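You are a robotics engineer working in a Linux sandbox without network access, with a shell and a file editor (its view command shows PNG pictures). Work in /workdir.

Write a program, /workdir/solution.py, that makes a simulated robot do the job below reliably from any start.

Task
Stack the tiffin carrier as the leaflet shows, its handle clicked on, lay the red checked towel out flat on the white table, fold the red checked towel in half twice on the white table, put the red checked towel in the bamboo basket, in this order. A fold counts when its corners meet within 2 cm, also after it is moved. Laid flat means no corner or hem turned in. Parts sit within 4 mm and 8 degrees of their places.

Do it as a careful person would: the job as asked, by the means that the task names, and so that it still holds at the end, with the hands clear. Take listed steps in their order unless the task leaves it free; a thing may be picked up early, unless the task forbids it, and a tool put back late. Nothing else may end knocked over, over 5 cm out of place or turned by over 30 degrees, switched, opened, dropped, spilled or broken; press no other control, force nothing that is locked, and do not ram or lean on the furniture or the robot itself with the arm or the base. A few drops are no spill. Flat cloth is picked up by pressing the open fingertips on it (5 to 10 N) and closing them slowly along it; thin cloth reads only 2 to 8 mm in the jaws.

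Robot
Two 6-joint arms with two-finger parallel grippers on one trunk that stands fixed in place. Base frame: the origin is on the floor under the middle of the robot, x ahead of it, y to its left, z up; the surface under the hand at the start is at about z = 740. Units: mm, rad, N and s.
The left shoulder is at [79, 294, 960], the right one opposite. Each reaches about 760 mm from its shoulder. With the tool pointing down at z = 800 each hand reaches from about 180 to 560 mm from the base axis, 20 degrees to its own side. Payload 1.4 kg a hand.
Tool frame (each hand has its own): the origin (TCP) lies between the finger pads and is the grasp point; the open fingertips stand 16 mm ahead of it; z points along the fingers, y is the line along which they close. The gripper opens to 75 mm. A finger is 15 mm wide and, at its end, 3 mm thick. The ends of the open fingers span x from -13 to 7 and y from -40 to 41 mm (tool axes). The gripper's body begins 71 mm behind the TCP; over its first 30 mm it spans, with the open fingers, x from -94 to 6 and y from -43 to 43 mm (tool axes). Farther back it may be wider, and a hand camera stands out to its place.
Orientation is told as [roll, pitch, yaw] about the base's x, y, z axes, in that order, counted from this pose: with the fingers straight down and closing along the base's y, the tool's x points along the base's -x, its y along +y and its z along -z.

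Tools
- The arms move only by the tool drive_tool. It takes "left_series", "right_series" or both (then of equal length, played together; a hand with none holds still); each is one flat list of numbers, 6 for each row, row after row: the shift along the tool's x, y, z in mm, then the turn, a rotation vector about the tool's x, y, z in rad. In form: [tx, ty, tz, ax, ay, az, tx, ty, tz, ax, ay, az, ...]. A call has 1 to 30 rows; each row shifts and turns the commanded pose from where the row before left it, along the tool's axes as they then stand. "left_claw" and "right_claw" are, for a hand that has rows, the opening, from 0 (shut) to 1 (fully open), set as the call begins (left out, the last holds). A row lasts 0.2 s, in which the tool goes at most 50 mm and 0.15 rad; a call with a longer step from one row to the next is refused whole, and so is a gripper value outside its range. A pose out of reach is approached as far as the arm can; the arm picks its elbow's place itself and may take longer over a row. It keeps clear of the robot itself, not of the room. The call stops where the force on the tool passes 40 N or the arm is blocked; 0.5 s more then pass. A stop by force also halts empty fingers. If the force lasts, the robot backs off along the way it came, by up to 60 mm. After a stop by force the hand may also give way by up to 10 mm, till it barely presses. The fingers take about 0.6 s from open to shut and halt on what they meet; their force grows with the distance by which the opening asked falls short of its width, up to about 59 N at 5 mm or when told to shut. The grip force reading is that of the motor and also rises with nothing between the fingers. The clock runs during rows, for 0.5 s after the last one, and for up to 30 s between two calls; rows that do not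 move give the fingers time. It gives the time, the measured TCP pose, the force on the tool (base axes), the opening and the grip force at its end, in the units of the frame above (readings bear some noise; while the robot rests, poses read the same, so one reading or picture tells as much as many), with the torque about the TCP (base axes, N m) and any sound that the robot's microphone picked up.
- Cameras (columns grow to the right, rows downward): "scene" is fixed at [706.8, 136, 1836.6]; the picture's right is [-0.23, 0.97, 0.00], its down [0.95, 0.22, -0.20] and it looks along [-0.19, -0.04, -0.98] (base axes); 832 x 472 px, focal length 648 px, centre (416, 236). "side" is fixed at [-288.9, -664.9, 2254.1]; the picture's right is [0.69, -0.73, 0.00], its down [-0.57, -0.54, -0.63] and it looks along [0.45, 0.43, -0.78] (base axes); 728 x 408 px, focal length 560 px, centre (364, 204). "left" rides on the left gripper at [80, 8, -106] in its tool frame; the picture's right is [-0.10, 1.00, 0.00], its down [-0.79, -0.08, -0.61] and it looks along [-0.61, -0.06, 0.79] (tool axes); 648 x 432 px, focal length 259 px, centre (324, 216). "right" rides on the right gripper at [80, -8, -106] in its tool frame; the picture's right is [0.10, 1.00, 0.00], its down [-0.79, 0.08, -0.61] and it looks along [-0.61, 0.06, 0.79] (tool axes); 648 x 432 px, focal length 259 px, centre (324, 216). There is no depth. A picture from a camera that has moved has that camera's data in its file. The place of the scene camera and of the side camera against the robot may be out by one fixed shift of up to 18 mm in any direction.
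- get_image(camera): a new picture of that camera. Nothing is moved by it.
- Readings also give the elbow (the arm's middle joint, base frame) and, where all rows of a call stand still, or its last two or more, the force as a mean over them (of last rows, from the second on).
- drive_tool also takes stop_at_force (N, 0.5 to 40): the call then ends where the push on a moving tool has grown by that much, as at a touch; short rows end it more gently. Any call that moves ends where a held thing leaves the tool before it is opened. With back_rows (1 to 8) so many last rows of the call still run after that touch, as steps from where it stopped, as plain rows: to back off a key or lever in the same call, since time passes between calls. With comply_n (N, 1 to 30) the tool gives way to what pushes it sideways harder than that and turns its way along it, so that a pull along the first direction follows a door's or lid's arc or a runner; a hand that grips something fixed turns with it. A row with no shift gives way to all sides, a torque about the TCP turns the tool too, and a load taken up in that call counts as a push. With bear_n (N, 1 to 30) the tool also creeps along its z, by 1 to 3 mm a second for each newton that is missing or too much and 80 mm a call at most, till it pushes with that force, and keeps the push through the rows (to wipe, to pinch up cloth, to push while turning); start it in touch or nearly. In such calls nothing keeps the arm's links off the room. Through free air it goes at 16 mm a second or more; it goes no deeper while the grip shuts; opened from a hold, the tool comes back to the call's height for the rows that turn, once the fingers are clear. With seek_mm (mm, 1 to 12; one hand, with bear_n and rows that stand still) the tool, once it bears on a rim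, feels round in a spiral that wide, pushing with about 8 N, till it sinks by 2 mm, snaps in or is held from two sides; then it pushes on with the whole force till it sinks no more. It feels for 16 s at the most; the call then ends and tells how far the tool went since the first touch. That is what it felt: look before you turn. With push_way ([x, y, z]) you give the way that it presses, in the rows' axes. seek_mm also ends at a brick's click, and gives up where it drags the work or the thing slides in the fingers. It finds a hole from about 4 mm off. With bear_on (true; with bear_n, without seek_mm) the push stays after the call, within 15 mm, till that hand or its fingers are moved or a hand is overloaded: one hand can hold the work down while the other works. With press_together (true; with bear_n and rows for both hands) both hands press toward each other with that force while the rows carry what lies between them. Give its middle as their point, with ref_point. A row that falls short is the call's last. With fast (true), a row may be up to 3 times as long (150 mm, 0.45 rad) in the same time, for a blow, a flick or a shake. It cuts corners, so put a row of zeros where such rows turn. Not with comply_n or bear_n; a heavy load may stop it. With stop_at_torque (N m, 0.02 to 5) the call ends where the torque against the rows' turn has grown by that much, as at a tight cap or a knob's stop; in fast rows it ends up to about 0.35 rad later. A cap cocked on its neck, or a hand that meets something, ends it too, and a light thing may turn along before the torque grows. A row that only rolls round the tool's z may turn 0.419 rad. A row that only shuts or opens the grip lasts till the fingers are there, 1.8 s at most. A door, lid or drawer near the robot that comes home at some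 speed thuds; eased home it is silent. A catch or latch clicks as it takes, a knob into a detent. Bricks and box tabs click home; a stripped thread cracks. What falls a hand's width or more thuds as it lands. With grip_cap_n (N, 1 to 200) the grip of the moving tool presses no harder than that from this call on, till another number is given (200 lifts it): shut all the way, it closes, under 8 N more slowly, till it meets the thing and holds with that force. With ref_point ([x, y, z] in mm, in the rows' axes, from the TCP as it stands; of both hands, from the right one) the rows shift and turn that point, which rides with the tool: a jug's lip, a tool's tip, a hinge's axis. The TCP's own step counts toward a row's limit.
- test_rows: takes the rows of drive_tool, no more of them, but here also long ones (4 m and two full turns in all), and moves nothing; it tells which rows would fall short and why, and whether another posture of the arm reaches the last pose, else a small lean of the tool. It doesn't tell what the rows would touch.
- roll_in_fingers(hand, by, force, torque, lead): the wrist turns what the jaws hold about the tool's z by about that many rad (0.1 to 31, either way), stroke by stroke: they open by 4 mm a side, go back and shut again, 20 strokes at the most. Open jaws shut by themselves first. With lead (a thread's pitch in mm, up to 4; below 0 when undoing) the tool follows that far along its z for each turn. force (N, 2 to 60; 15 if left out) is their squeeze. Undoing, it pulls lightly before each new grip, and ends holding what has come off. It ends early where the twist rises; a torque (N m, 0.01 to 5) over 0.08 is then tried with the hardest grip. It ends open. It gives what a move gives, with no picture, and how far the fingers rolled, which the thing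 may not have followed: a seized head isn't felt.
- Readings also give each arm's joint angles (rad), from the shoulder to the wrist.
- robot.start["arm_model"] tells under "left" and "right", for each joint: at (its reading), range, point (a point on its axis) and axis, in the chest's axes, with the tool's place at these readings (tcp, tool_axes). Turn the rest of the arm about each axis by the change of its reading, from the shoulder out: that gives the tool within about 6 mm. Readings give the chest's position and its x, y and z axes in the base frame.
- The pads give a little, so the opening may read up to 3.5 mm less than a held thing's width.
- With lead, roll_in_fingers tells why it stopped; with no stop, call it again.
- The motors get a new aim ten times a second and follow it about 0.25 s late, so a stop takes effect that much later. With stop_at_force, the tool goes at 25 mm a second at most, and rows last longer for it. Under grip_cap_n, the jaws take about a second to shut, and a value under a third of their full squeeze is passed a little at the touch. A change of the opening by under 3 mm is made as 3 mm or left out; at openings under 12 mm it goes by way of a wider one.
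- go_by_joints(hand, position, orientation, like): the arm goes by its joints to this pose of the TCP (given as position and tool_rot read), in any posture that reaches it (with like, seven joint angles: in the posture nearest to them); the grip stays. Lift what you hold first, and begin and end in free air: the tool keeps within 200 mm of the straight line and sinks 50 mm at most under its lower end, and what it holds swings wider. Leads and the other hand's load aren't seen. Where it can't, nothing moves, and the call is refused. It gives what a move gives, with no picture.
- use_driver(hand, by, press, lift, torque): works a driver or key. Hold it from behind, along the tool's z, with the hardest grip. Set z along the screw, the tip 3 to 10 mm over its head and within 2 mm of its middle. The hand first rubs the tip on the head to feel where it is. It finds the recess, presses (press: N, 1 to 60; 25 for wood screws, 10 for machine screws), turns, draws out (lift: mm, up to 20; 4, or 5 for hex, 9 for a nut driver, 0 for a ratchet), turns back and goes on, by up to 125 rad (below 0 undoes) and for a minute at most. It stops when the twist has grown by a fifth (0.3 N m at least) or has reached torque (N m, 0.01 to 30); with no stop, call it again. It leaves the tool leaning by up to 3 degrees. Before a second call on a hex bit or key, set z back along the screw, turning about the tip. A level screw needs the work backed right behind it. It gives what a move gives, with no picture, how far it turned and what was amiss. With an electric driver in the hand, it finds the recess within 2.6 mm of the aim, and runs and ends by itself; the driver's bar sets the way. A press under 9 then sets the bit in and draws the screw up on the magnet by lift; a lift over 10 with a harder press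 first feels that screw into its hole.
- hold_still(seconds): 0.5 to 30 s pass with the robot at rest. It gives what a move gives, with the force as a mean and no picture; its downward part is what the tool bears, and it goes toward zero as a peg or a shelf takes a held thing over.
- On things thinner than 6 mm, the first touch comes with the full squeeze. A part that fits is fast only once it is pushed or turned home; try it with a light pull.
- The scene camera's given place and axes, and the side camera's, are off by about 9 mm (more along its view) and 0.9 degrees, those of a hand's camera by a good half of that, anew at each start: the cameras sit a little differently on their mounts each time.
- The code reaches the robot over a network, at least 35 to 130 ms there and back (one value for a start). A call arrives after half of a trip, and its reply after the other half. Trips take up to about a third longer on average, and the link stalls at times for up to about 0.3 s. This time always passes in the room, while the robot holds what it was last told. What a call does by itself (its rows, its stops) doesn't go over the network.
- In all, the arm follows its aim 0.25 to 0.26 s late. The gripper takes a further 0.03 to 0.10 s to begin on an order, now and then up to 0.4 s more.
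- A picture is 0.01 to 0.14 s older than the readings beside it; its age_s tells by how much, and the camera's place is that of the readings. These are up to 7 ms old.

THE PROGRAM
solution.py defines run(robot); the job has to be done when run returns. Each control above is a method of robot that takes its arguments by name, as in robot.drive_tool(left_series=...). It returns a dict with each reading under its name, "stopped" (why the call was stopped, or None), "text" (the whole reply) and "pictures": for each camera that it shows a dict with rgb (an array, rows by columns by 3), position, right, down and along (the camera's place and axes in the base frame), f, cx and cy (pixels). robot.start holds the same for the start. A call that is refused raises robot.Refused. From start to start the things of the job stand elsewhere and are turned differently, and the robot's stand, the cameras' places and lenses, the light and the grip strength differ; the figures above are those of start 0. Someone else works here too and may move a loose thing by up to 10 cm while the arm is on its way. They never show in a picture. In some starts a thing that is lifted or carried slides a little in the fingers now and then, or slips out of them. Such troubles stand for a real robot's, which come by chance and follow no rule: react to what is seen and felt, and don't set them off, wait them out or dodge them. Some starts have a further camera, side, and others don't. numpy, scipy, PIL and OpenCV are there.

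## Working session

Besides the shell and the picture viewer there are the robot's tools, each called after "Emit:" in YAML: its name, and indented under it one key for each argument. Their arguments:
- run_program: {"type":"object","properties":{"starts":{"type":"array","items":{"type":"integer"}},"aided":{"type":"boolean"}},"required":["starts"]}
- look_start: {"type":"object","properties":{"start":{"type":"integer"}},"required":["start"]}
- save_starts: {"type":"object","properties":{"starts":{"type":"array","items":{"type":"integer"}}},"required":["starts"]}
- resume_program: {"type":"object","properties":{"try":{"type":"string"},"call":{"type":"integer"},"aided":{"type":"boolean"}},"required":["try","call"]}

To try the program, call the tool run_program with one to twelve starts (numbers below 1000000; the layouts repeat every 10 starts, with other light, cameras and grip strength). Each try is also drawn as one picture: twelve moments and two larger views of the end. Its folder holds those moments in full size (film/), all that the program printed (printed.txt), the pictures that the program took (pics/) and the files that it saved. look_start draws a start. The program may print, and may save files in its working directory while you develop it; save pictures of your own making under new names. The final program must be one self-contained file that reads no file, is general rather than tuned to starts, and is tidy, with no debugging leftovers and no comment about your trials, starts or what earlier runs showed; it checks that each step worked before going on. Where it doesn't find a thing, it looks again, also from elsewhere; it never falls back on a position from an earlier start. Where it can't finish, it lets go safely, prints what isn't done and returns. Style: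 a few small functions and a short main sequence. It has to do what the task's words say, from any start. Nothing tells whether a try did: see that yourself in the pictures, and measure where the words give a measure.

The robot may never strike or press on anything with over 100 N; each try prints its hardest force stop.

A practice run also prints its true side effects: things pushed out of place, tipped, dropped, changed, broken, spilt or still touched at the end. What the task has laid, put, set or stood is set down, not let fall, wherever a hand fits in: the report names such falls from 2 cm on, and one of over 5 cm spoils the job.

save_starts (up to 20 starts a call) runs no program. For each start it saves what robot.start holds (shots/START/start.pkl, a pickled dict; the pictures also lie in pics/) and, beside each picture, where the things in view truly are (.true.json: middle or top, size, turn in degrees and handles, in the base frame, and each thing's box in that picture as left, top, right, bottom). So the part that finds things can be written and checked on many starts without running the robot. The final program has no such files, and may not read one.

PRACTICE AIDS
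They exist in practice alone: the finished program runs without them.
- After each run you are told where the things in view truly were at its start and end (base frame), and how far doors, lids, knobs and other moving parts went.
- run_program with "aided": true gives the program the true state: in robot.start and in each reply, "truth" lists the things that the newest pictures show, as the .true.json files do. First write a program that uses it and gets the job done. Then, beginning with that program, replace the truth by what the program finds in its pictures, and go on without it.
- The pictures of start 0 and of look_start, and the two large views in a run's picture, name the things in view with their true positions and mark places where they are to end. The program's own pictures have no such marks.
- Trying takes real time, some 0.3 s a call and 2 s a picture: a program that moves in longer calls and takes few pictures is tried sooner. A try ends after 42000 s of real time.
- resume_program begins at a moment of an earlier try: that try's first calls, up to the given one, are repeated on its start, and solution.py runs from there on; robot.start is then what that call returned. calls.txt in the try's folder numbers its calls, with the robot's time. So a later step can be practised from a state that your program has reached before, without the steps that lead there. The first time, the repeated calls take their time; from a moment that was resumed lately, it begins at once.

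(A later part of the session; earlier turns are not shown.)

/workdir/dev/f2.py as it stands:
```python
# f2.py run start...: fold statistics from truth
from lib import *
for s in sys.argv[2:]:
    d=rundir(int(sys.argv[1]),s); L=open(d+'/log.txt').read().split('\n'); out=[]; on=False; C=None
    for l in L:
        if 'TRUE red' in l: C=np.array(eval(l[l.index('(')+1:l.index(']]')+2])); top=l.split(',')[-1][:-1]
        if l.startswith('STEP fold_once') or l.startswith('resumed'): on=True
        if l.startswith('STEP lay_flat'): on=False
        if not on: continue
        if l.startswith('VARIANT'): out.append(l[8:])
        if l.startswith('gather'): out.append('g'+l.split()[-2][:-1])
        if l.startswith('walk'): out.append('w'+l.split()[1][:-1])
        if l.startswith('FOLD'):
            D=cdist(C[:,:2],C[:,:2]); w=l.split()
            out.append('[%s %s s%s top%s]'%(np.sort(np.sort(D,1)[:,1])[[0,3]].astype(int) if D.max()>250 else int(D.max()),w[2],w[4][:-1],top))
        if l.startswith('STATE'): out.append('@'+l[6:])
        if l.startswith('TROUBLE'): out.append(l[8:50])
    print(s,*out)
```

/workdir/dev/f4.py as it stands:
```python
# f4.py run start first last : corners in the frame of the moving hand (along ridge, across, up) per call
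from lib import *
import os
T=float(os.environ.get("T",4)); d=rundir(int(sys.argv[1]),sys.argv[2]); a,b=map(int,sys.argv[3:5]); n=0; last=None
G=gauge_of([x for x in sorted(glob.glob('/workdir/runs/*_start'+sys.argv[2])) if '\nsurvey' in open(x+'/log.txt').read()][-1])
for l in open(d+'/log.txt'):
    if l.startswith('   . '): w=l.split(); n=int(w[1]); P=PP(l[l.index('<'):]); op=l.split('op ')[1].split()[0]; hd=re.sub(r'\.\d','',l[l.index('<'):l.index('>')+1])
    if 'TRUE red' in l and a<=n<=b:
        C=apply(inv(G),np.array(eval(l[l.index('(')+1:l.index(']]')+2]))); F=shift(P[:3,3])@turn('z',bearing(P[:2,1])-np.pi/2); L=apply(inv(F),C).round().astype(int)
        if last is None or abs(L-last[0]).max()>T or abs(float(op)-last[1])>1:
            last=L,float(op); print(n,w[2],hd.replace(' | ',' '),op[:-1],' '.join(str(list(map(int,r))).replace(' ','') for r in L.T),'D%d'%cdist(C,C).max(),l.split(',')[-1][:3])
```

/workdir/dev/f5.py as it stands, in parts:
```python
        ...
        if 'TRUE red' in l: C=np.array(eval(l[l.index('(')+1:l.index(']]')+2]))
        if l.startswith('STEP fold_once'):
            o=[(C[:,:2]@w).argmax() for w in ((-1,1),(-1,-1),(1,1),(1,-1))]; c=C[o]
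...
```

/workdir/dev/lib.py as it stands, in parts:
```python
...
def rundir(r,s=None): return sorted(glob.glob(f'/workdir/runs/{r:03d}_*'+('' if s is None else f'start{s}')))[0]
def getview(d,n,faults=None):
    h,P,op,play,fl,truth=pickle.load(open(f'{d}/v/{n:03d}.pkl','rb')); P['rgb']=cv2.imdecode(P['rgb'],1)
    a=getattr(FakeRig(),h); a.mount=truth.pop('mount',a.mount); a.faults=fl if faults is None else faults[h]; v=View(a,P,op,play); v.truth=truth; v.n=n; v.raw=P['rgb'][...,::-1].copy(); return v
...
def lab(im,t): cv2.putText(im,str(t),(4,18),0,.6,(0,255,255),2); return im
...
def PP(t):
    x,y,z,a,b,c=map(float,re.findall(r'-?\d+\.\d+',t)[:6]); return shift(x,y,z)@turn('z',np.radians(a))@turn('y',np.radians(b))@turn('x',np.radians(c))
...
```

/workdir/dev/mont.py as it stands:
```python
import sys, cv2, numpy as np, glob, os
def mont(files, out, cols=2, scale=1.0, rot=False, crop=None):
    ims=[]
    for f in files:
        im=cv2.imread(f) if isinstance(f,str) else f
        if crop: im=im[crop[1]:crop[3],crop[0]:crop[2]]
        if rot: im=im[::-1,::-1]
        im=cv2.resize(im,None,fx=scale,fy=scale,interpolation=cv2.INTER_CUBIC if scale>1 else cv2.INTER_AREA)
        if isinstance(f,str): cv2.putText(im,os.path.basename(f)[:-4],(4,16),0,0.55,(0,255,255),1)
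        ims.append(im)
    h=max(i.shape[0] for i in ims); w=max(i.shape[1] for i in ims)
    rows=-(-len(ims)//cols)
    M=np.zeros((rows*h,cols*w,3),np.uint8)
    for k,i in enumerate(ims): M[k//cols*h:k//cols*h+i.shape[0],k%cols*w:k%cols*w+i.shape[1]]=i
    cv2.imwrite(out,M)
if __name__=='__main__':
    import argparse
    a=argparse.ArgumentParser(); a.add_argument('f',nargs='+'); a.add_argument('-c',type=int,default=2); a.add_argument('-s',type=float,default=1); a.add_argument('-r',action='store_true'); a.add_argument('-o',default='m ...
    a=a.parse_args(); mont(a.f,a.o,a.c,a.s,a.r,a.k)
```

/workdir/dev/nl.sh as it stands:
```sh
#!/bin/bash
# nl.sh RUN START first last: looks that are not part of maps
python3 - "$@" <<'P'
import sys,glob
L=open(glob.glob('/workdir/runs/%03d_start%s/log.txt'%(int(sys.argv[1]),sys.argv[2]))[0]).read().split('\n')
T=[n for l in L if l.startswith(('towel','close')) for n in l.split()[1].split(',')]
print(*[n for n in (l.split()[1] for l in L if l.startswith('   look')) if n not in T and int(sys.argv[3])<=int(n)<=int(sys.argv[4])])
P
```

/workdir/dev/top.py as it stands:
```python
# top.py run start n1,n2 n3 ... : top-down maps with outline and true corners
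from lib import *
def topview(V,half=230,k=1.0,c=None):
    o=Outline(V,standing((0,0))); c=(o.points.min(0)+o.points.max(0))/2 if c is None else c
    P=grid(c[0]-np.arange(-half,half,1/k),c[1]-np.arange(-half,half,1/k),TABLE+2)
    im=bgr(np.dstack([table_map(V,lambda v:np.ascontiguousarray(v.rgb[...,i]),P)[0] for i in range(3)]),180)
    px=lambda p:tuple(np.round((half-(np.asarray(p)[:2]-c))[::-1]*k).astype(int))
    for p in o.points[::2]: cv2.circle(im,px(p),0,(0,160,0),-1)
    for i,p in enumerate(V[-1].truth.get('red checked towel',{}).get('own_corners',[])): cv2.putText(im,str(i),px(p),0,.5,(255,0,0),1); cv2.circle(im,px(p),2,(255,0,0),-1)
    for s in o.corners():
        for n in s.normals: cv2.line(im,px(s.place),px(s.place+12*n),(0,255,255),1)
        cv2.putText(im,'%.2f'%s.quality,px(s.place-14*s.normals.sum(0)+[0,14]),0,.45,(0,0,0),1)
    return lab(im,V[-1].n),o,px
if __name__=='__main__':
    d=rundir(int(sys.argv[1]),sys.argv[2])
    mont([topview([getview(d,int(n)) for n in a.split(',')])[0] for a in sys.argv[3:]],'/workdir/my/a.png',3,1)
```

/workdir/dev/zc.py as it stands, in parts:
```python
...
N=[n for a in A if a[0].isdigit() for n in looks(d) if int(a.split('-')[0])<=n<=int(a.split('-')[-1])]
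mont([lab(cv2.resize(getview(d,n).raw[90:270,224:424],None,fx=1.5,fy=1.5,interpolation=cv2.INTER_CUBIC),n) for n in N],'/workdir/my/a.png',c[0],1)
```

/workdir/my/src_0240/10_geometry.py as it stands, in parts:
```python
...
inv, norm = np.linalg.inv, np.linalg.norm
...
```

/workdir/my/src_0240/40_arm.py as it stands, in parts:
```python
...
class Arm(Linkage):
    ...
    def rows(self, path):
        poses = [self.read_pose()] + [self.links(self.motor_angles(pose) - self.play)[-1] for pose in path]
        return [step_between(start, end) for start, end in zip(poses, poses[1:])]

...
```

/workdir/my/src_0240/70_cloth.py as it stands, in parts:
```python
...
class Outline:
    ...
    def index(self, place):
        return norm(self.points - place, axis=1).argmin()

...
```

```bash
cd /workdir/runs; for f in $(grep -l "left the tool" */log.txt); do echo "== $f"; awk '/^STEP|^take /{s=$0} /^   \. /{c=$0} /!!.*left the tool/{print substr(s,1,30) " | " substr(c,1,100); getline; print substr($0,1,110)}' $f; done | cut -c1-150; grep -n "TRUE rice\|!!" 041_start58/log.txt | cut -c1-160 | head -24
```

```text
== 008_start8/log.txt
 |    . 36 l t54 n5 <338.8 10.0 830.9 | y-82.0 p-8.3 r-0.9> F [-0.9,1.7,-1.8] op 0.00
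      TRUE rice tier ([391,16,766],110,0)
== 010_start17/log.txt
take handle left <64.0 10.5 -1 |    . 230 l t283 n27 <405.0 62.7 805.7 | y-115.6 p30.0 r1.3> F [-0.1,0.1,0.3] op 0.00
      TRUE tiffin handle ([458,67,749],149,90)
== 011_start24/log.txt
take lid left <-3.2 0.0 29.9 | |    . 185 l t217 n15 <539.4 -31.5 815.9 | y-40.7 p-28.6 r-0.1> F [-1.5,0.4,0.3] op 0.00
      TRUE tiffin lid ([543,-27,753],-176,0)
== 011_start27/log.txt
take rice tier left <-18.0 48. |    . 40 l t62 n5 <377.8 -4.3 830.1 | y25.0 p-8.7 r0.6> F [-0.1,0.5,0.4] op 0.00
      TRUE rice tier ([420,-25,766],155,0)
== 020_start29/log.txt
 |    . 374 r t468 n5 <617.3 -270.4 755.4 | y-14.5 p-24.5 r-0.4> F [-0.2,0.5,1.1] op 0.00
      TRUE red checked towel ([[629,35,743],[407,16,741],[330,-240,745],[630,-295,743]],0.69,779)
== 021_start29/log.txt
 |    . 375 r t468 n5 <618.2 -270.0 760.3 | y-14.4 p-24.7 r-0.3> F [2.1,0.3,-1.0] op 0.00
      TRUE red checked towel ([[629,35,743],[407,16,741],[330,-240,745],[630,-295,743]],0.69,779)
== 039_start40/log.txt
STEP put_in_basket |    . 521 l t698 n1 <523.4 -3.3 746.2 | y-93.2 p-33.5 r1.7> F [0.3,-0.2,0.2] op 11.50
      TRUE red checked towel ([[366,-76,742],[369,-76,744],[380,-79,741],[365,-68,741]],0.26,760)
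== 039_start42/log.txt
STEP put_in_basket |    . 689 l t964 n1 <508.8 -61.6 745.6 | y-97.7 p-47.3 r1.4> F [0.6,0.5,-0.4] op 10.10
      TRUE red checked towel ([[361,-101,741],[363,-119,744],[372,-123,743],[375,-114,741]],0.26,769)
== 039_start49/log.txt
take lid left <-0.9 0.0 31.4 | |    . 225 l t274 n4 <424.2 257.1 941.7 | y-72.9 p-12.8 r3.5> F [-0.4,1.0,-1.2] op 0.00
      TRUE green bean tier ([421,251,862],-88,0)
== 039_start54/log.txt
take rendang tier left <-27.2  |    . 71 l t96 n5 <361.1 86.7 825.4 | y-23.1 p-11.9 r-0.0> F [2.7,-1.4,-1.2] op 0.00
      TRUE rendang tier ([387,135,766],9,0)
take lid left <-3.2 0.0 29.9 | |    . 201 l t252 n14 <538.6 -29.6 817.6 | y-36.9 p-29.0 r-0.4> F [-3.4,2.1,-0.7] op 0.00
      TRUE tiffin lid ([546,-27,753],-180,0)
== 041_start50/log.txt
take handle left <-2.0 0.0 6.0 |    . 279 l t375 n5 <416.8 25.9 805.1 | y-48.7 p0.7 r-0.0> F [0.5,0.0,-0.6] op 0.00
      TRUE tiffin handle ([417,25,755],133,0)
== 041_start51/log.txt
STEP put_in_basket |    . 520 l t733 n1 <496.7 -6.6 745.9 | y-96.6 p-23.3 r0.8> F [0.9,-0.3,0.2] op 11.60
      TRUE red checked towel ([[349,-70,749],[341,-69,743],[343,-72,743],[356,-78,741]],0.25,761)
== 041_start58/log.txt
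take rice tier left <-18.0 -48 |    . 93 l t120 n8 <461.6 305.5 825.8 | y49.8 p-47.2 r-0.7> F [0.5,0.1,1.6] op 0.00
      TRUE tiffin frame ([424,363,831],-90,0)
== 041_start72/log.txt
STEP put_in_basket |    . 516 l t738 n1 <497.3 -51.9 745.7 | y-90.0 p-32.6 r1.3> F [2.1,-0.7,0.1] op 10.80
      TRUE red checked towel ([[348,-132,743],[359,-131,741],[353,-137,748],[349,-130,745]],0.25,761)
== 041_start74/log.txt
take handle left <64.0 10.0 -9 |    . 222 l t268 n4 <517.7 101.1 794.0 | y3.3 p-46.2 r0.9> F [-1.0,0.1,-1.5] op 0.00
      TRUE tiffin handle ([510,167,749],-86,90)
== 042_start68/log.txt
take green bean tier left <-13 |    . 167 l t227 n5 <529.7 339.7 830.0 | y92.2 p-8.6 r0.9> F [0.0,0.2,-0.4] op 0.00
      TRUE green bean tier ([578,348,766],-98,0)
== 042_start71/log.txt
take handle left <64.0 10.0 -9 |    . 213 l t252 n4 <573.2 37.1 790.5 | y2.0 p-46.6 r0.9> F [0.2,-0.5,-0.1] op 0.00
      TRUE tiffin handle ([555,108,749],-87,90)
== 064_start78/log.txt
take rice tier left <-18.0 -48 |    . 37 l t63 n23 <332.3 109.3 884.3 | y-34.8 p-10.8 r-0.7> F [-2.5,0.7,-0.5] op 0.00
      TRUE rice tier ([212,62,153],143,104)
== 064_start84/log.txt
take rice tier left <-18.0 -48 |    . 35 l t62 n5 <356.3 -59.5 832.2 | y-15.0 p-7.9 r0.0> F [0.0,-0.4,0.4] op 0.00
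      TRUE rice tier ([376,-10,766],-177,0)
take rendang tier left <-27.2  |    . 111 l t175 n18 <358.4 105.1 981.6 | y-15.4 p-14.0 r-0.0> F [1.6,-0.8,1.3] op 0.00
      TRUE rendang tier ([423,126,766],12,0)
take lid left <-3.2 0.0 29.9 | |    . 258 l t360 n4 <535.3 -31.5 805.0 | y-32.4 p-27.5 r0.1> F [-0.1,-0.8,-0.5] op 0.00
      TRUE tiffin lid ([535,-27,753],178,0)
STEP lay_flat |    . 426 r t601 n2 <414.1 -289.7 1084.7 | y53.3 p-16.7 r-14.3> F [0.3,0.6,0.1] op 1.70
      TRUE red checked towel ([[380,-335,741],[451,-207,799],[424,-301,1068],[381,-251,813]],0.1,1096)
== 064_start87/log.txt
take rendang tier left <-18.3  |    . 76 l t108 n5 <390.8 146.6 830.6 | y22.9 p-12.5 r0.7> F [-0.9,-0.2,-1.1] op 0.00
      TRUE rendang tier ([407,121,766],165,0)
2:      TRUE rice tier ([401,11,766],113,0)
54:      TRUE rice tier ([399,9,766],112,1)
56:      TRUE rice tier ([392,15,810],112,2)
58:      TRUE rice tier ([399,9,826],112,1)
62:      TRUE rice tier ([317,394,958],-94,2)
67:      TRUE rice tier ([415,349,967],-94,0)
71:      TRUE rice tier ([413,350,910],-93,1)
73:      TRUE rice tier ([414,350,913],-93,1)
75:      TRUE rice tier ([414,349,913],-93,1)
78:      TRUE rice tier ([414,344,897],-94,11)
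84:      TRUE rice tier ([413,344,911],-94,11)
88:      TRUE rice tier ([416,351,915],-94,0)
90:      TRUE rice tier ([415,351,912],-93,0)
92:      TRUE rice tier ([415,351,913],-93,0)
94:      TRUE rice tier ([417,351,914],-93,1)
96:      TRUE rice tier ([416,351,915],-94,1)
99:      TRUE rice tier ([417,352,915],-94,1)
101:      TRUE rice tier ([416,352,914],-94,1)
105:      TRUE rice tier ([415,347,897],-94,10)
110:      TRUE rice tier ([414,347,912],-94,10)
114:      TRUE rice tier ([414,348,911],-94,1)
116:      TRUE rice tier ([414,350,912],-95,0)
118:      TRUE rice tier ([414,350,913],-95,0)
120:      TRUE rice tier ([416,348,900],-95,7)
```

```bash
cd /workdir/dev; python3 f2.py 64 75 79 80 81 87 | cut -c1-220; for s in 75 80 81 87 79; do n=$(awk '/^   \. /{n=$2} /^STEP put_in/{print n}' ../runs/064_start$s/log.txt); echo "== $s $n"; T=5 python3 f4.py 64 $s $n 1924 | uniq -w3 | cut -c1-200 | tail -9 | head -8; done
```

```text
75 g2.3 g2.9 [[1 6] [171.0,334.7] s5.9 top751] @617 g2.9 w2.7 w2.9 w1.9 [35 [181.0,165.4] s14.3 top771] @652 [56 [189.2,168.1] s13.7 top773] @683
79 g2.3 g2.1 [[5 6] [166.0,335.0] s5.0 top749] @563 w2.5 g4.4 w3.4 w3.6 w3.4 [14 [170.8,162.4] s18.3 top757] @605 [8 [170.1,162.7] s14.5 top760] @636
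80 g2.3 g2.3 [[4 5] [170.1,336.2] s8.7 top757] @554 g2.5 w3.4 w3.4 w3.4 [10 [166.9,165.6] s4.6 top765] @597 [68 [163.8,163.4] s3.2 top780] @627
81 g2.2 g2.2 [[ 3 12] [170.8,334.9] s4.4 top758] @548 g7.6 w3.4 w3.1 w3.1 [20 [178.1,169.4] s19.8 top757] @589 [50 [168.8,165.2] s12.5 top777] @620
87 g2.2 g2.2 [[2 3] [173.3,334.6] s5.4 top755] @611 g2.7 w3.2 w3.5 w3.5 [23 [172.3,169.0] s6.6 top758] @650 [13 [167.8,165.5] s3.1 top760] @681
== 75 651
663 l <450 43 748 y81 p-0 r-0> 44.5 [-94,-101,-110,-103] [159,129,127,125] [-24,0,1,-7] D43 772
665 l <449 43 746 y81 p0 r0> 19.9 [-91,-99,-106,-100] [158,128,126,125] [-22,2,3,-6] D43 770
667 l <450 42 752 y81 p0 r-0> 4.2 [-86,-93,-100,-97] [159,124,121,123] [-23,-2,-2,-11] D45 775
669 l <361 83 933 y80 p-0 r0> 3.0 [-49,-50,-57,-43] [-26,-15,-5,-28] [-183,-147,-135,-162] D53 950
671 l <248 589 939 y87 p-0 r-0> 3.0 [-55,-54,-57,-45] [-18,-5,-4,-27] [-185,-148,-137,-164] D50 955
673 l <247 589 940 y87 p0 r-0> 3.0 [-51,-51,-58,-43] [-21,-8,-7,-27] [-184,-148,-136,-163] D50 956
674 l <529 582 762 y88 p-0 r-17> 3.0 [-70,-66,-98,-70] [165,132,121,137] [-17,-6,-16,-17] D52 786
676 l <530 581 759 y88 p0 r-17> 20.1 [-70,-66,-98,-70] [167,133,121,139] [-13,-3,-13,-14] D53 780
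== 80 596
610 l <492 30 746 y82 p0 r0> 19.9 [-104,-95,-102,-101] [136,133,128,138] [1,2,-5,-5] D11 763
612 l <492 29 746 y82 p0 r0> 3.4 [-101,-93,-99,-98] [139,136,129,140] [0,0,-6,-6] D11 774
614 l <402 69 936 y81 p-0 r0> 3.4 [-72,-69,-72,-60] [13,29,-5,-7] [-159,-151,-156,-165] D39 948
616 l <261 494 941 y87 p-0 r-0> 3.4 [-59,-54,-61,-51] [30,44,6,1] [-157,-150,-156,-164] D45 954
618 l <262 498 941 y86 p-0 r-0> 3.4 [-56,-52,-60,-51] [27,44,6,1] [-159,-150,-156,-165] D45 953
619 l <552 481 759 y86 p0 r-11> 3.4 [-82,-76,-85,-78] [118,118,124,125] [26,32,7,23] D26 791
620 l <580 479 754 y86 p0 r-16> 3.4 [-82,-74,-83,-77] [150,84,142,152] [2,9,-9,-3] D69 780
622 l <580 479 752 y86 p-0 r-16> 20.3 [-83,-75,-83,-78] [150,84,142,152] [3,11,-8,-2] D69 780
== 81 588
602 l <495 34 745 y82 p-0 r0> 20.1 [-96,-97,-88,-98] [131,134,149,150] [7,-5,-5,-4] D23 762
604 l <496 33 745 y82 p-0 r0> 3.3 [-92,-95,-86,-94] [123,130,145,143] [5,-5,-5,-5] D24 765
606 l <407 70 935 y81 p-0 r0> 3.3 [-70,-35,-40,-48] [2,-37,-16,-10] [-135,-164,-167,-163] D59 954
608 l <263 553 939 y84 p0 r-0> 3.3 [-64,-37,-41,-45] [-3,-40,-19,-13] [-136,-163,-166,-163] D53 958
610 l <263 555 940 y84 p-0 r-0> 3.3 [-60,-28,-34,-38] [-7,-39,-20,-15] [-136,-164,-167,-163] D53 959
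611 l <557 521 755 y83 p0 r-16> 3.1 [-89,-48,-78,-82] [123,151,149,148] [2,-10,-10,-9] D51 772
613 l <559 521 755 y83 p0 r-16> 20.2 [-89,-48,-78,-82] [124,153,150,149] [2,-10,-10,-9] D51 775
614 l <559 521 860 y83 p-1 r-18> 20.2 [-90,-49,-79,-83] [124,152,150,149] [-102,-115,-115,-114] D51 777
== 87 649
665 l <489 24 748 y81 p0 r-0> 3.0 [-88,-89,-100,-96] [147,141,127,143] [-6,2,-8,-8] D23 772
667 l <400 64 935 y80 p-0 r0> 3.0 [-65,-58,-78,-68] [-2,7,-8,-3] [-165,-158,-157,-165] D25 946
671 l <262 519 940 y88 p-0 r-0> 3.0 [-61,-52,-74,-64] [0,9,-4,0] [-164,-158,-156,-166] D25 951
672 l <515 512 756 y88 p0 r-3> 3.0 [-76,-70,-82,-78] [156,155,147,155] [-8,0,-11,-10] D18 776
674 l <517 513 756 y88 p0 r-3> 20.0 [-78,-72,-83,-79] [159,157,149,158] [-8,0,-11,-10] D17 761
675 l <517 512 857 y88 p-1 r-6> 20.0 [-77,-72,-83,-79] [158,156,149,157] [-109,-101,-112,-111] D17 760
== 79 604
618 l <500 21 748 y81 p-0 r0> 20.4 [-89,-93,-91,-88] [145,135,149,149] [-4,-7,-7,-5] D14 757
620 l <500 20 748 y81 p0 r0> 4.2 [-88,-91,-89,-86] [145,135,149,149] [-5,-8,-8,-6] D14 762
622 l <409 60 934 y80 p-0 r0> 4.2 [-50,-60,-49,-52] [17,-32,-21,3] [-157,-159,-171,-167] D50 944
626 l <266 446 940 y91 p0 r0> 4.0 [-45,-57,-49,-43] [16,-27,-16,2] [-157,-159,-170,-167] D44 950
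627 l <540 463 760 y92 p-0 r-3> 4.2 [-72,-74,-74,-71] [153,146,154,154] [-12,-16,-14,-12] D9 769
629 l <540 462 759 y92 p-0 r-3> 20.2 [-71,-74,-73,-70] [153,146,154,154] [-10,-14,-13,-11] D9 765
630 l <541 462 863 y92 p-1 r-5> 20.2 [-70,-72,-71,-68] [153,147,155,155] [-114,-118,-117,-115] D9 760
```

```bash
cd /workdir/dev; cat zc.py | head -20; cat > zz.py <<'EOF'
# zz.py run STEP count start... : crops of the first `count` non-map looks after STEP, one row per start
import sys,subprocess,cv2,numpy as np,re
run,step,cnt=sys.argv[1:4]; rows=[]
for s in sys.argv[4:]:
    n=0;first=0
    for l in open('/workdir/runs/%03d_start%s/log.txt'%(int(run),s)):
        if l.startswith('   . '): n=int(l.split()[1])
        if l.startswith('STEP '+step): first=n
    ns=subprocess.run(['./nl.sh',run,s,str(first+(3 if step.startswith('put') else 0)),'9999'],capture_output=True,text=True).stdout.split()[:int(cnt)]
    subprocess.run(['python3','zc.py',run,s,*ns,'c'+cnt]); im=cv2.imread('/workdir/my/a.png'); cv2.putText(im,s,(5,50),0,.8,(255,255,0),2); rows.append(im)
im=np.vstack(rows); f=min(1,1500/im.shape[1]); cv2.imwrite('/workdir/my/a.png',cv2.resize(im,None,fx=f,fy=f,interpolation=cv2.INTER_AREA))
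EOF
python3 zz.py 64 put_in 6 75 79 80 81 87
```

```text
# zc.py run start n n n ... [cN]: crops round the fingertips
from lib import *
d=rundir(int(sys.argv[1]),sys.argv[2]); A=sys.argv[3:]; c=[int(a[1:]) for a in A if a[0]=='c'] or [5]
N=[n for a in A if a[0].isdigit() for n in looks(d) if int(a.split('-')[0])<=n<=int(a.split('-')[-1])]
mont([lab(cv2.resize(getview(d,n).raw[90:270,224:424],None,fx=1.5,fy=1.5,interpolation=cv2.INTER_CUBIC),n) for n in N],'/workdir/my/a.png',c[0],1)
```

View /workdir/my/a.png

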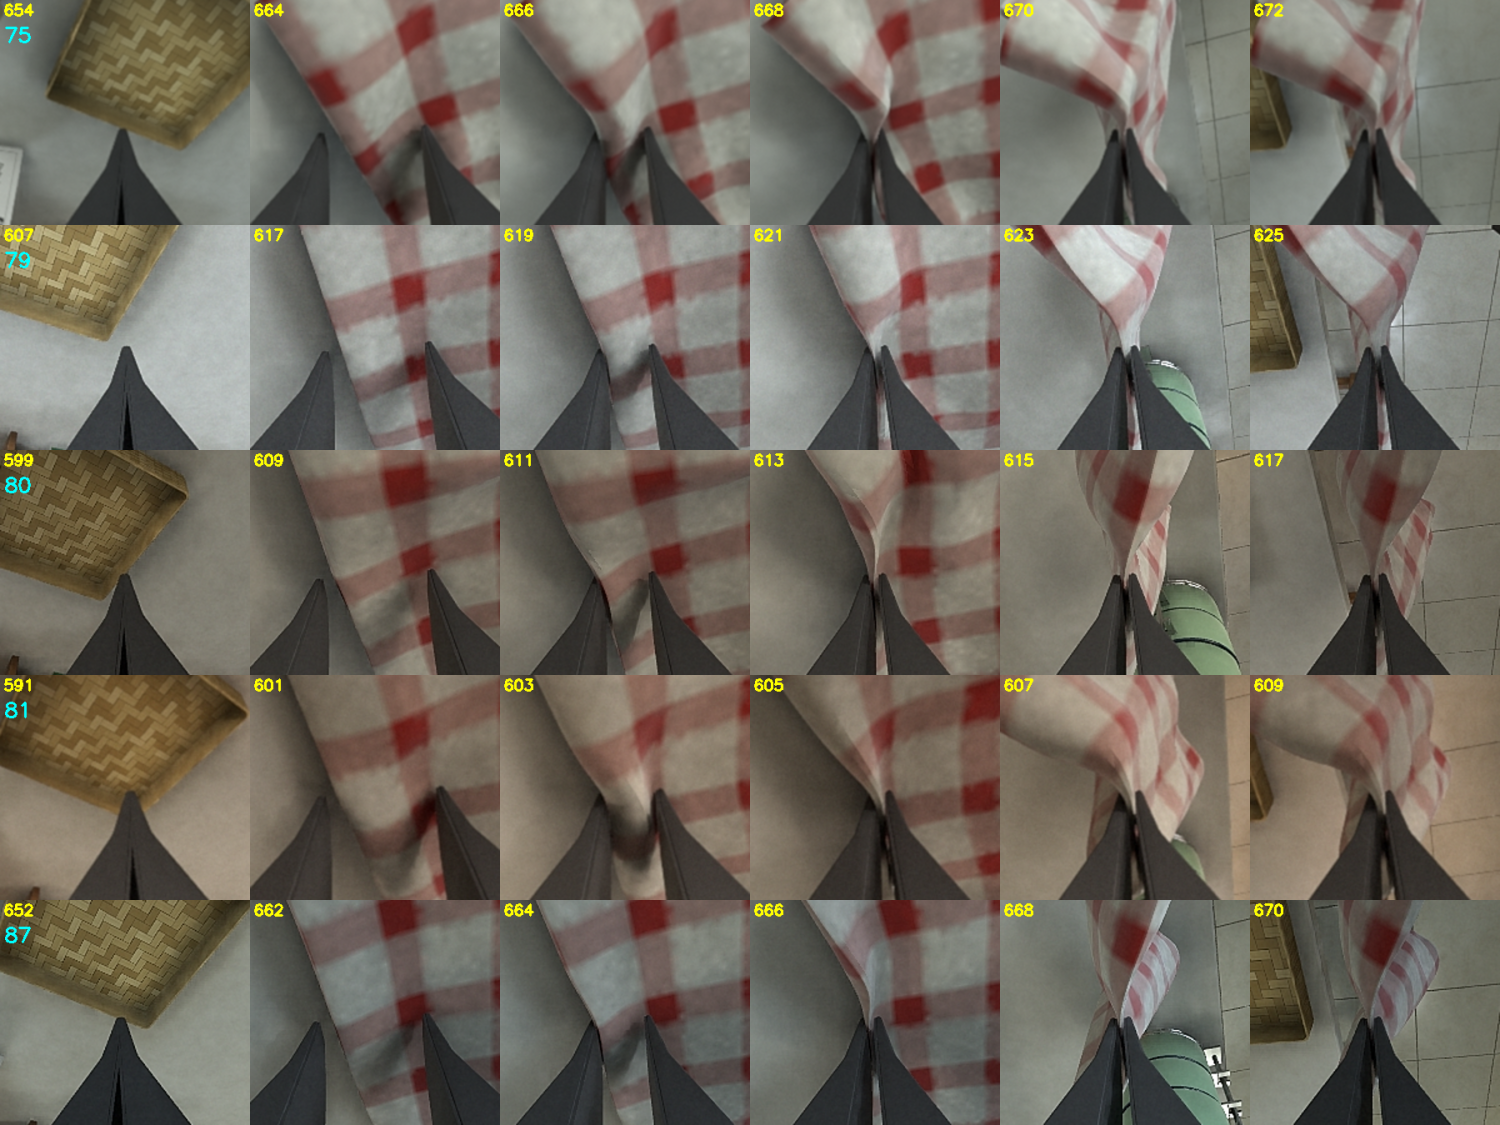

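```bash
cd /workdir/dev; cat tl.sh; cat t51.py | head -20; for s in 73 75 79 80 81 82 83 84 85 86 87; do echo "== $s"; awk '/^STEP lay_flat/{p=1} /^   \. /{n=$2} p&&/^TROUBLE/{print n, $0} p&&/^span/{printf "%s:%s ", n,$2} p&&/^box/{print n,$0}' ../runs/064_start$s/log.txt | cut -c1-260; echo; done
```

```text
#!/bin/bash
# tl.sh run start [from-regex]: short towel log (last truth before each towel line)
sed -n "/${3:-resumed\|STATE}/,\$p" /workdir/runs/$(printf %03d $1)_*start$2/log.txt | awk '/TRUE red/{t=$0; next} /^ +(\.|look|TRUE|cal)/{next} /^ +(File|~|\^)/{next} /^towel|^FOLD|^END/{sub(/ *TRUE red checked towel/,"  T",t); print t} {print}' | sed 's/\.[0-9]\([],]\)/\1/g; s/ r-\?0.0//' | cut -c1-${W:-170} | head -c ${CAP:-4000}
from top import *
ims=[]; step=sys.argv[1]; K=int(sys.argv[2])
for a in sys.argv[3:]:
    r,s=a.split(':'); d=rundir(int(r),s); L=open(d+'/log.txt').read().split('STEP '+step)[-1].split('STEP')[0].split('\n')
    T=[[int(n) for n in l.split()[1].split(',')] for l in L if l.startswith('towel')]
    N=[int(l.split()[1]) for l in L if l.startswith('   look')]; N=[n for n in N if n not in sum(T,[])]
    if len(N)>K: N=N[:K-2]+N[-2:]
    row=[lab(cv2.resize(getview(d,n).raw[0:300,104:544],None,fx=.6,fy=.6,interpolation=cv2.INTER_AREA),'%s:%d'%(s,n)) for n in N]
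    row+=[np.zeros((180,264,3),np.uint8)]*(K-len(row))
    row.append(topview([getview(d,n) for n in T[-1]],165,.8)[0][42:222].copy() if T else np.zeros((180,264,3),np.uint8)); ims+=row
mont(ims,'/workdir/my/a.png',K+1,min(1,6/(K+1)))
== 73
287:385.20 311:239.61 357:350.60 404:210 414 box [659.5,-98.7] [108.0,138.5] 169.65 (0.08 0.00 0.00 0.93)
471:359.89 501:247.10 551:326.10 580:241.19 617:212.26 631 box [561.4,-28.2] [314.0,285.1] 35.72 (0.00 0.80 0.04 0.72)
672:225.92 684 box [528.5,-49.0] [297.7,297.2] 30.38 (0.02 0.83 0.00 0.00)
713:214.45 

== 75
363:321.98 385:263.42 424:294.57 439 box [527.4,-28.5] [305.8,332.9] 17.57 (0.87 0.64 0.04 0.05)
501 box [487.1,-30.8] [336.3,333.9] 7.15 (0.85 0.76 0.73 0.85)

== 79
304:377.20 326:273.21 367:293.07 382 box [538.4,-78.0] [297.7,330.9] 6.86 (0.78 0.82 0.30 0.17)
443 box [510.7,-92.8] [333.4,334.7] 4.71 (0.83 0.80 0.40 0.45)

== 80
298:312.47 321:356.45 361:290.50 376 box [540.6,-81.7] [299.6,332.5] 8.64 (0.82 0.82 0.09 0.10)
437 box [504.2,-84.2] [335.0,336.2] 4.78 (0.77 0.83 0.93 0.80)

== 81
286:363.06 307:269.06 345:248.90 357 box [528.2,-35.0] [307.5,335.6] 23.55 (0.81 0.83 0.00 0.00)
420 box [495.8,-40.4] [334.9,337.3] 12.49 (0.78 0.83 0.32 0.39)

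== 82
318:383.97 341:242.12 376 TROUBLE the left hand is blocked (lay_flat take_hem pinch gather straddle move settle)
411 TROUBLE the left hand is blocked (lay_flat take_hem pinch gather straddle move settle)
445 TROUBLE the left hand is blocked (lay_flat take_hem pinch gather straddle move settle)
474 TROUBLE stopped in row 6 (left hand): the arm was blocked (arm near the other arm); the commanded pose is now the measured one (lay_flat take_hem pinch gather straddle move run drive play)

== 83
289:330.54 319:251.53 372:323.40 402:242.26 440:210 454 box [547.7,-16.6] [304.4,303.4] 34.34 (0.00 0.76 0.00 0.35)
518:355.90 548:265.61 607:326.99 658:267.92 670 box [546.8,-62.3] [287.2,301.5] 22.26 (0.80 0.78 0.00 0.07)
732 box [501.8,-14.0] [326.0,307.1] 15.54 (0.78 0.77 0.01 0.86)
764:227.32 

== 84
426 TROUBLE stopped in row 2 (left hand): the held thing left the tool; the commanded pose is now the measured one (lay_flat unfold spread part carry drive play)
474:445.27 491 TROUBLE the right hand is blocked (lay_flat unfold pinch gather straddle move settle)
530:347.20 553:253.36 587 TROUBLE the left hand is blocked (lay_flat take_hem pinch gather straddle move settle)
621 TROUBLE the left hand is blocked (lay_flat take_hem pinch gather straddle move settle)

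== 85
343 TROUBLE the towel is not where it was (lay_flat unfold pinch look_closer)
455:361.82 478:262.36 524:332.01 548:238.46 585:221.46 599 box [517.5,-12.7] [286.0,328.3] 25.74 (0.47 0.74 0.00 0.71)
625:292.31 640 box [516.3,-33.0] [293.0,328.1] 17.55 (0.30 0.73 0.00 0.89)
666:282.28 680 box [520.4,-24.1] [298.6,332.2] 9.95 (0.32 0.79 0.00 0.67)
707:292.60 

== 86
286:278.82 308:246.67 346:300.98 358 box [536.9,-10.4] [146.2,311.8] 57.05 (0.12 0.11 0.00 0.05)
360 TROUBLE the towel is out of the right hand's reach (lay_flat unfold pinch)
403:316.79 425:261.69 498:305.02 538 TROUBLE the left hand is blocked (lay_flat take_hem pinch gather straddle move settle)
574 TROUBLE the left hand is blocked (lay_flat take_hem pinch gather straddle move settle)
609 TROUBLE the left hand is blocked (lay_flat take_hem pinch gather straddle move settle)

== 87
323:339.95 346:260.12 385:312.97 426:220.26 438 box [512.2,-100.5] [300.5,329.2] 45.69 (0.83 0.82 0.29 0.00)
497 box [499.6,-92.5] [338.2,334.8] 5.12 (0.84 0.83 0.94 0.84)
```

```bash
cd /workdir/dev; cat top.py | head -30; for a in 82:376 84:491 84:587 86:538; do s=${a%:*}; n=${a#*:}; echo "== $a"; awk -v N=$n '/^   \. /{n=$2} n>N-22&&n<=N&&/^gather/{print} n>N-8&&n<=N-4&&/^   \. |!!/{print}' ../runs/064_start$s/log.txt | cut -c1-250; done; cat > tv.py <<'EOF'
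# tv.py run start... : top views of every overview look during the towel phase, with true corners
from top import *
ims=[]; K=10
for s in sys.argv[2:]:
    s,*rng=s.split(':'); d=rundir(int(sys.argv[1]),s); L=open(d+'/log.txt').read().split('STEP lay_flat',1)[-1].split('\n')
    T=[[int(n) for n in l.split()[1].split(',')] for l in L if l.startswith('towel')]
    T=[t for t in T if not rng or t[0]>int(rng[0])]
    row=[lab(cv2.resize(topview([getview(d,n) for n in t],250,1)[0],(250,250),interpolation=cv2.INTER_AREA),'%s:%d'%(s,t[0])) for t in T]
    ims+=row+[np.zeros((250,250,3),np.uint8)]*(-len(row)%6)
mont(ims,'/workdir/my/a.png',6,1)
EOF
python3 tv.py 64 73 83
```

```text
# top.py run start n1,n2 n3 ... : top-down maps with outline and true corners
from lib import *
def topview(V,half=230,k=1.0,c=None):
    o=Outline(V,standing((0,0))); c=(o.points.min(0)+o.points.max(0))/2 if c is None else c
    P=grid(c[0]-np.arange(-half,half,1/k),c[1]-np.arange(-half,half,1/k),TABLE+2)
    im=bgr(np.dstack([table_map(V,lambda v:np.ascontiguousarray(v.rgb[...,i]),P)[0] for i in range(3)]),180)
    px=lambda p:tuple(np.round((half-(np.asarray(p)[:2]-c))[::-1]*k).astype(int))
    for p in o.points[::2]: cv2.circle(im,px(p),0,(0,160,0),-1)
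    for i,p in enumerate(V[-1].truth.get('red checked towel',{}).get('own_corners',[])): cv2.putText(im,str(i),px(p),0,.5,(255,0,0),1); cv2.circle(im,px(p),2,(255,0,0),-1)
    for s in o.corners():
        for n in s.normals: cv2.line(im,px(s.place),px(s.place+12*n),(0,255,255),1)
        cv2.putText(im,'%.2f'%s.quality,px(s.place-14*s.normals.sum(0)+[0,14]),0,.45,(0,0,0),1)
    return lab(im,V[-1].n),o,px
if __name__=='__main__':
    d=rundir(int(sys.argv[1]),sys.argv[2])
    mont([topview([getview(d,int(n)) for n in a.split(',')])[0] for a in sys.argv[3:]],'/workdir/my/a.png',3,1)
== 82:376
gather right <410.6 -165.6 759.0 | y77.3 p0.0 r0.0> 46.00 2.30 367
   . 370 l t459 n10 <457.7 48.0 788.6 | y-99.2 p-0.4 r-0.5> F [1.8,-1.2,-0.1] op 46.00
   !! 370 {'left hand out of reach, approached as far as the arm can': 'row 10 (row 10: the arm would meet the other arm; short by 3.0 mm and 0.07 rad)'}
   . 371 l t460 n2 <457.7 48.0 788.6 | y-99.1 p-0.4 r-0.5> F [2.3,-1.2,0.1] op 46.00
   !! 371 {'left hand out of reach, approached as far as the arm can': 'row 1 (row 1: the arm would meet the other arm; short by 17.0 mm and 0.035 rad)'}
   . 372 l t461 n1 <457.7 48.0 788.6 | y-99.1 p-0.4 r-0.5> F [0.9,-1.8,0.6] op 46.00
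   !! 372 {'left hand out of reach, approached as far as the arm can': 'row 1 (row 1: the arm would meet the other arm; short by 31.0 mm and 0.052 rad)'}
== 84:491
   . 485 r t699 n4 <394.6 -70.8 851.3 | y34.8 p4.9 r0.0> F [2.1,0.4,0.2] op 45.60
   !! 485 {'right hand out of reach, approached as far as the arm can': 'row 1 (row 1: the arm would meet the other arm; short by 11.0 mm and 0.052 rad)'}
   . 486 r t700 n5 <394.6 -70.8 851.3 | y34.8 p4.9 r0.0> F [1.3,0.4,0.4] op 45.60
   !! 486 {'right hand out of reach, approached as far as the arm can': 'row 1 (row 1: the arm would meet the other arm; short by 19.0 mm and 0.07 rad)'}
   . 487 r t701 n3 <394.6 -70.8 851.3 | y34.8 p4.9 r0.0> F [1.5,1.0,-0.2] op 45.60
   !! 487 {'right hand out of reach, approached as far as the arm can': 'row 1 (row 1: the arm would meet the other arm; short by 29.0 mm and 0.105 rad)'}
== 84:587
gather right <350.4 -158.0 759.0 | y88.5 p0.0 r0.0> 46.00 2.40 578
   . 581 l t850 n9 <356.2 59.6 853.6 | y-37.1 p8.1 r-0.3> F [0.2,0.1,0.5] op 46.20
   !! 581 {'left hand out of reach, approached as far as the arm can': 'row 1 (row 1: the arm would meet the other arm; short by 8.0 mm and 0.105 rad)'}
   . 582 l t850 n9 <356.1 60.0 851.7 | y-37.2 p8.2 r-0.1> F [0.0,-0.4,-0.8] op 46.20
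   !! 582 {'left hand out of reach, approached as far as the arm can': 'row 1 (row 1: the arm would meet the other arm; short by 11.0 mm and 0.105 rad)'}
   . 583 l t852 n8 <357.9 70.4 811.2 | y-57.3 p5.6 r-0.6> F [2.0,-1.7,-0.9] op 46.20
   !! 583 {'left hand out of reach, approached as far as the arm can': 'row 4 (row 4: the arm would meet the other arm; short by 8.0 mm and 0.07 rad)'}
== 86:538
gather right <367.2 -197.3 759.0 | y105.0 p0.0 r0.0> 46.00 3.10 529
   . 532 l t737 n6 <312.6 17.8 844.3 | y-46.5 p12.6 r0.0> F [1.9,-1.7,0.7] op 46.40
   !! 532 {'left hand out of reach, approached as far as the arm can': 'row 1 (row 1: the arm would meet the other arm; short by 9.0 mm and 0.087 rad)'}
   . 533 l t738 n6 <312.6 17.8 844.3 | y-46.5 p12.6 r0.0> F [2.0,-0.5,-0.3] op 46.40
   !! 533 {'left hand out of reach, approached as far as the arm can': 'row 1 (row 1: the arm would meet the other arm; short by 15.0 mm and 0.087 rad)'}
   . 534 l t738 n5 <312.6 17.8 844.3 | y-46.5 p12.6 r0.0> F [0.7,-0.1,0.7] op 46.40
   !! 534 {'left hand out of reach, approached as far as the arm can': 'row 1 (row 1: the arm would meet the other arm; short by 17.0 mm and 0.105 rad)'}
```

View /workdir/my/a.png

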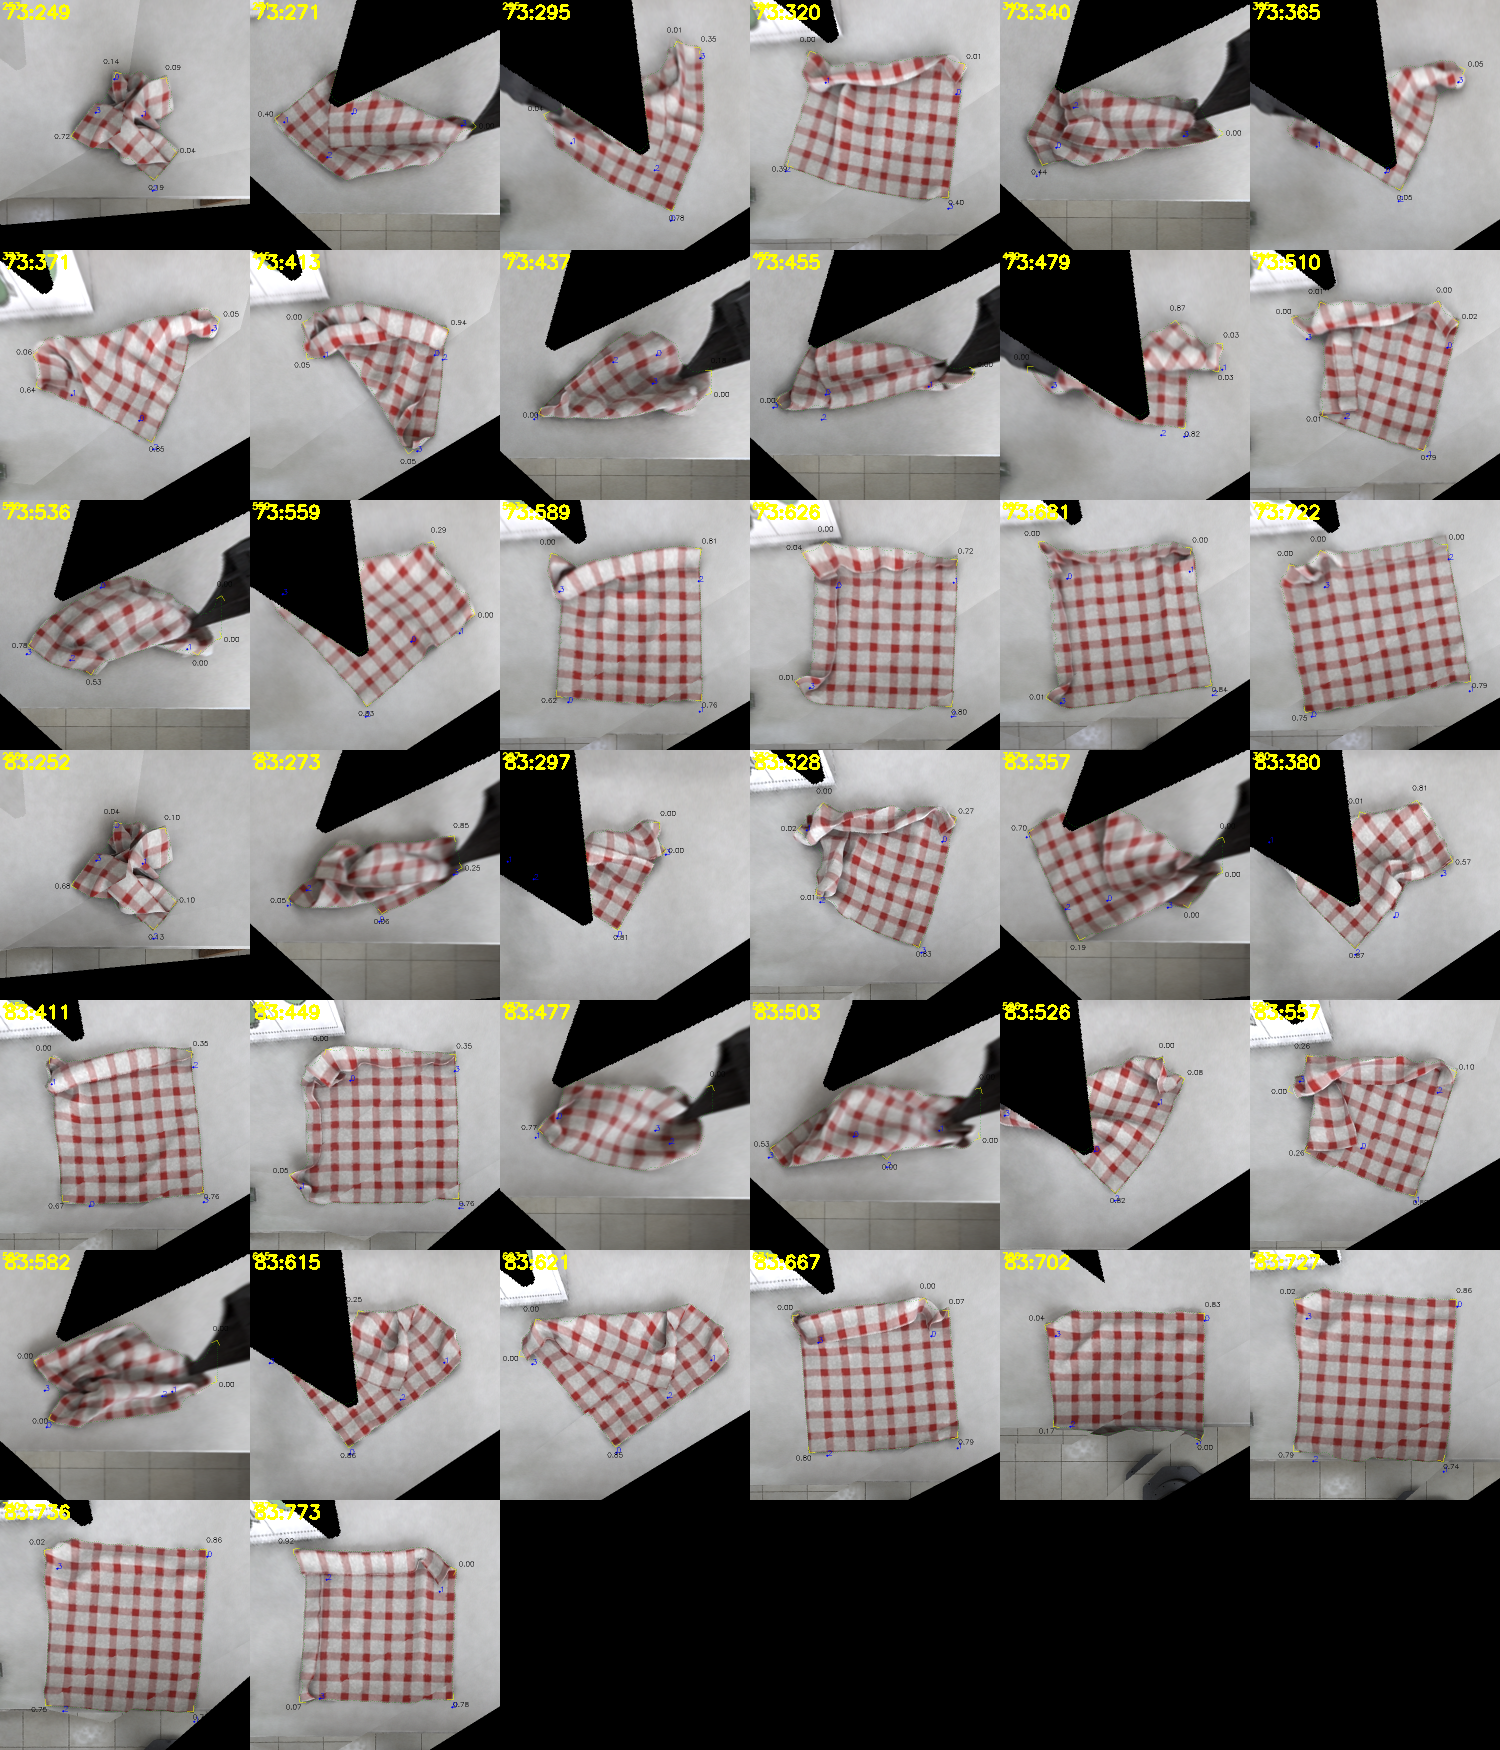

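```bash
cd /workdir/dev; cat > t61.py <<'EOF'
from lib import *
for r in sys.argv[1:]:
  for d in sorted(glob.glob('/workdir/runs/0%s_start*'%r),key=lambda d:d[-1]):
    L=open(d+'/log.txt').read().split('STEP lay_flat',1)[-1].split('STEP fold_once')[0].split('\n'); G={}; out=[]; order=''; size=''
    for l in L:
        if l.startswith('gather'): P=PP(l[l.index('<'):]); G[l.split()[1]]=P; order+=l.split()[1][0]
        if l.startswith('towel'): order+='T'
        if l.startswith('span'):
            kind='H' if re.search('Tr+l+$',order) else 'A' if order[-1]=='l' else 'D'
            out.append('%s%d>%d'%(kind,norm((G['left']-G['right'])[:2,3]),float(l.split()[1])) if kind=='H' else '%s%d'%(kind,float(l.split()[1])))
        if l.startswith('box'): w=l.split(); out.append('s%d'%float(w[3])); size=w[2]
        if l.startswith('TROUBLE'): out.append('!')
    print(d[-11:].replace('_start',':'),*out,size)
EOF
python3 t61.py 41 42 64 | cut -c1-170
```

```text
041:60 A414 D251 A325 H261>260 s14 s7 [334.9,334.1]
041:50 
041:51 A329 H267>263 s14 s7 [333.8,334.3]
041:72 A406 D258 H267>286 s14 s6 [332.2,333.4]
041:52 A273 H279>288 s6 s7 [333.0,336.3]
041:53 A407 D243 H274>288 s18 s9 [332.9,345.9]
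041:74 A321 D384 A282 D322 A391 D245 H280>291 s6 s5 [333.5,332.8]
041:55 ! A308 D255 H275>291 s10 s7 [338.9,331.3]
041:56 A316 D247 H276>290 s5 s5 [337.6,336.1]
041:77 A322 D237 A382 D255 A410 D259 A314 D321 H255>246 s45 A305 A303 ! [289.6,261.0]
041:58 ! ! ! ! ! 
041:59 A355 D260 H258>269 s17 s4 [335.0,333.5]
042:70 A297 A293 D292 H277>296 s8 s5 [334.8,332.1]
042:61 A321 D224 A275 H217>258 s34 H274>289 s9 s15 H287>300 s11 s5 [335.8,335.9]
042:71 A371 D258 A355 D286 A374 D275 A332 D247 H277>297 s13 s19 H288>293 s9 s5 [333.6,338.0]
042:62 A387 D259 H246>229 s30 H282>286 s14 s13 H281>260 s22 H285>294 s11 s7 [333.2,334.2]
042:63 A368 D222 A423 D272 H241>227 s32 s12 H183>210 s28 s16 H281>286 s16 s7 [330.6,343.7]
042:64 A339 A398 D252 H279>289 s8 s8 H289>296 s21 s5 [333.3,333.8]
042:65 A365 D261 H272>290 s21 s6 [338.5,335.4]
042:76 A321 D257 A354 D247 A385 D225 A313 H233>264 s56 A329 A311 [260.6,252.9]
042:66 A350 D243 A395 D254 H275>293 s10 s18 H289>295 s8 s3 [336.6,337.3]
042:67 A337 A295 H253>270 s24 s8 [336.1,333.2]
042:68 A371 D244 H271>296 s9 ! H280>291 s13 ! H281>289 s10 s6 [331.5,333.3]
042:69 A410 D270 H280>291 s9 s7 [337.0,335.6]
064:80 A312 D356 H281>290 s8 s4 [335.0,336.2]
064:81 A363 D269 H259>248 s23 s12 [334.9,337.3]
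064:82 A383 D242 ! ! ! ! 
064:73 A385 D239 A350 H213>210 s169 A359 D247 A326 D241 H230>212 s35 H223>225 s30 H237>214 [297.7,297.2]
064:83 A330 D251 A323 D242 H224>210 s34 A355 D265 A326 H227>267 s22 s15 H249>227 [326.0,307.1]
064:84 ! A445 ! A347 D253 ! ! 
064:75 A321 D263 H277>294 s17 s7 [336.3,333.9]
064:85 ! A361 D262 A332 D238 H231>221 s25 H282>292 s17 H270>282 s9 H275>292 [298.6,332.2]
064:86 A278 D246 H271>300 s57 ! A316 D261 A305 ! ! ! [146.2,311.8]
064:87 A339 D260 A312 H226>220 s45 s5 [338.2,334.8]
064:78 ! ! ! ! ! ! 
064:79 A377 D273 H279>293 s6 s4 [333.4,334.7]
```

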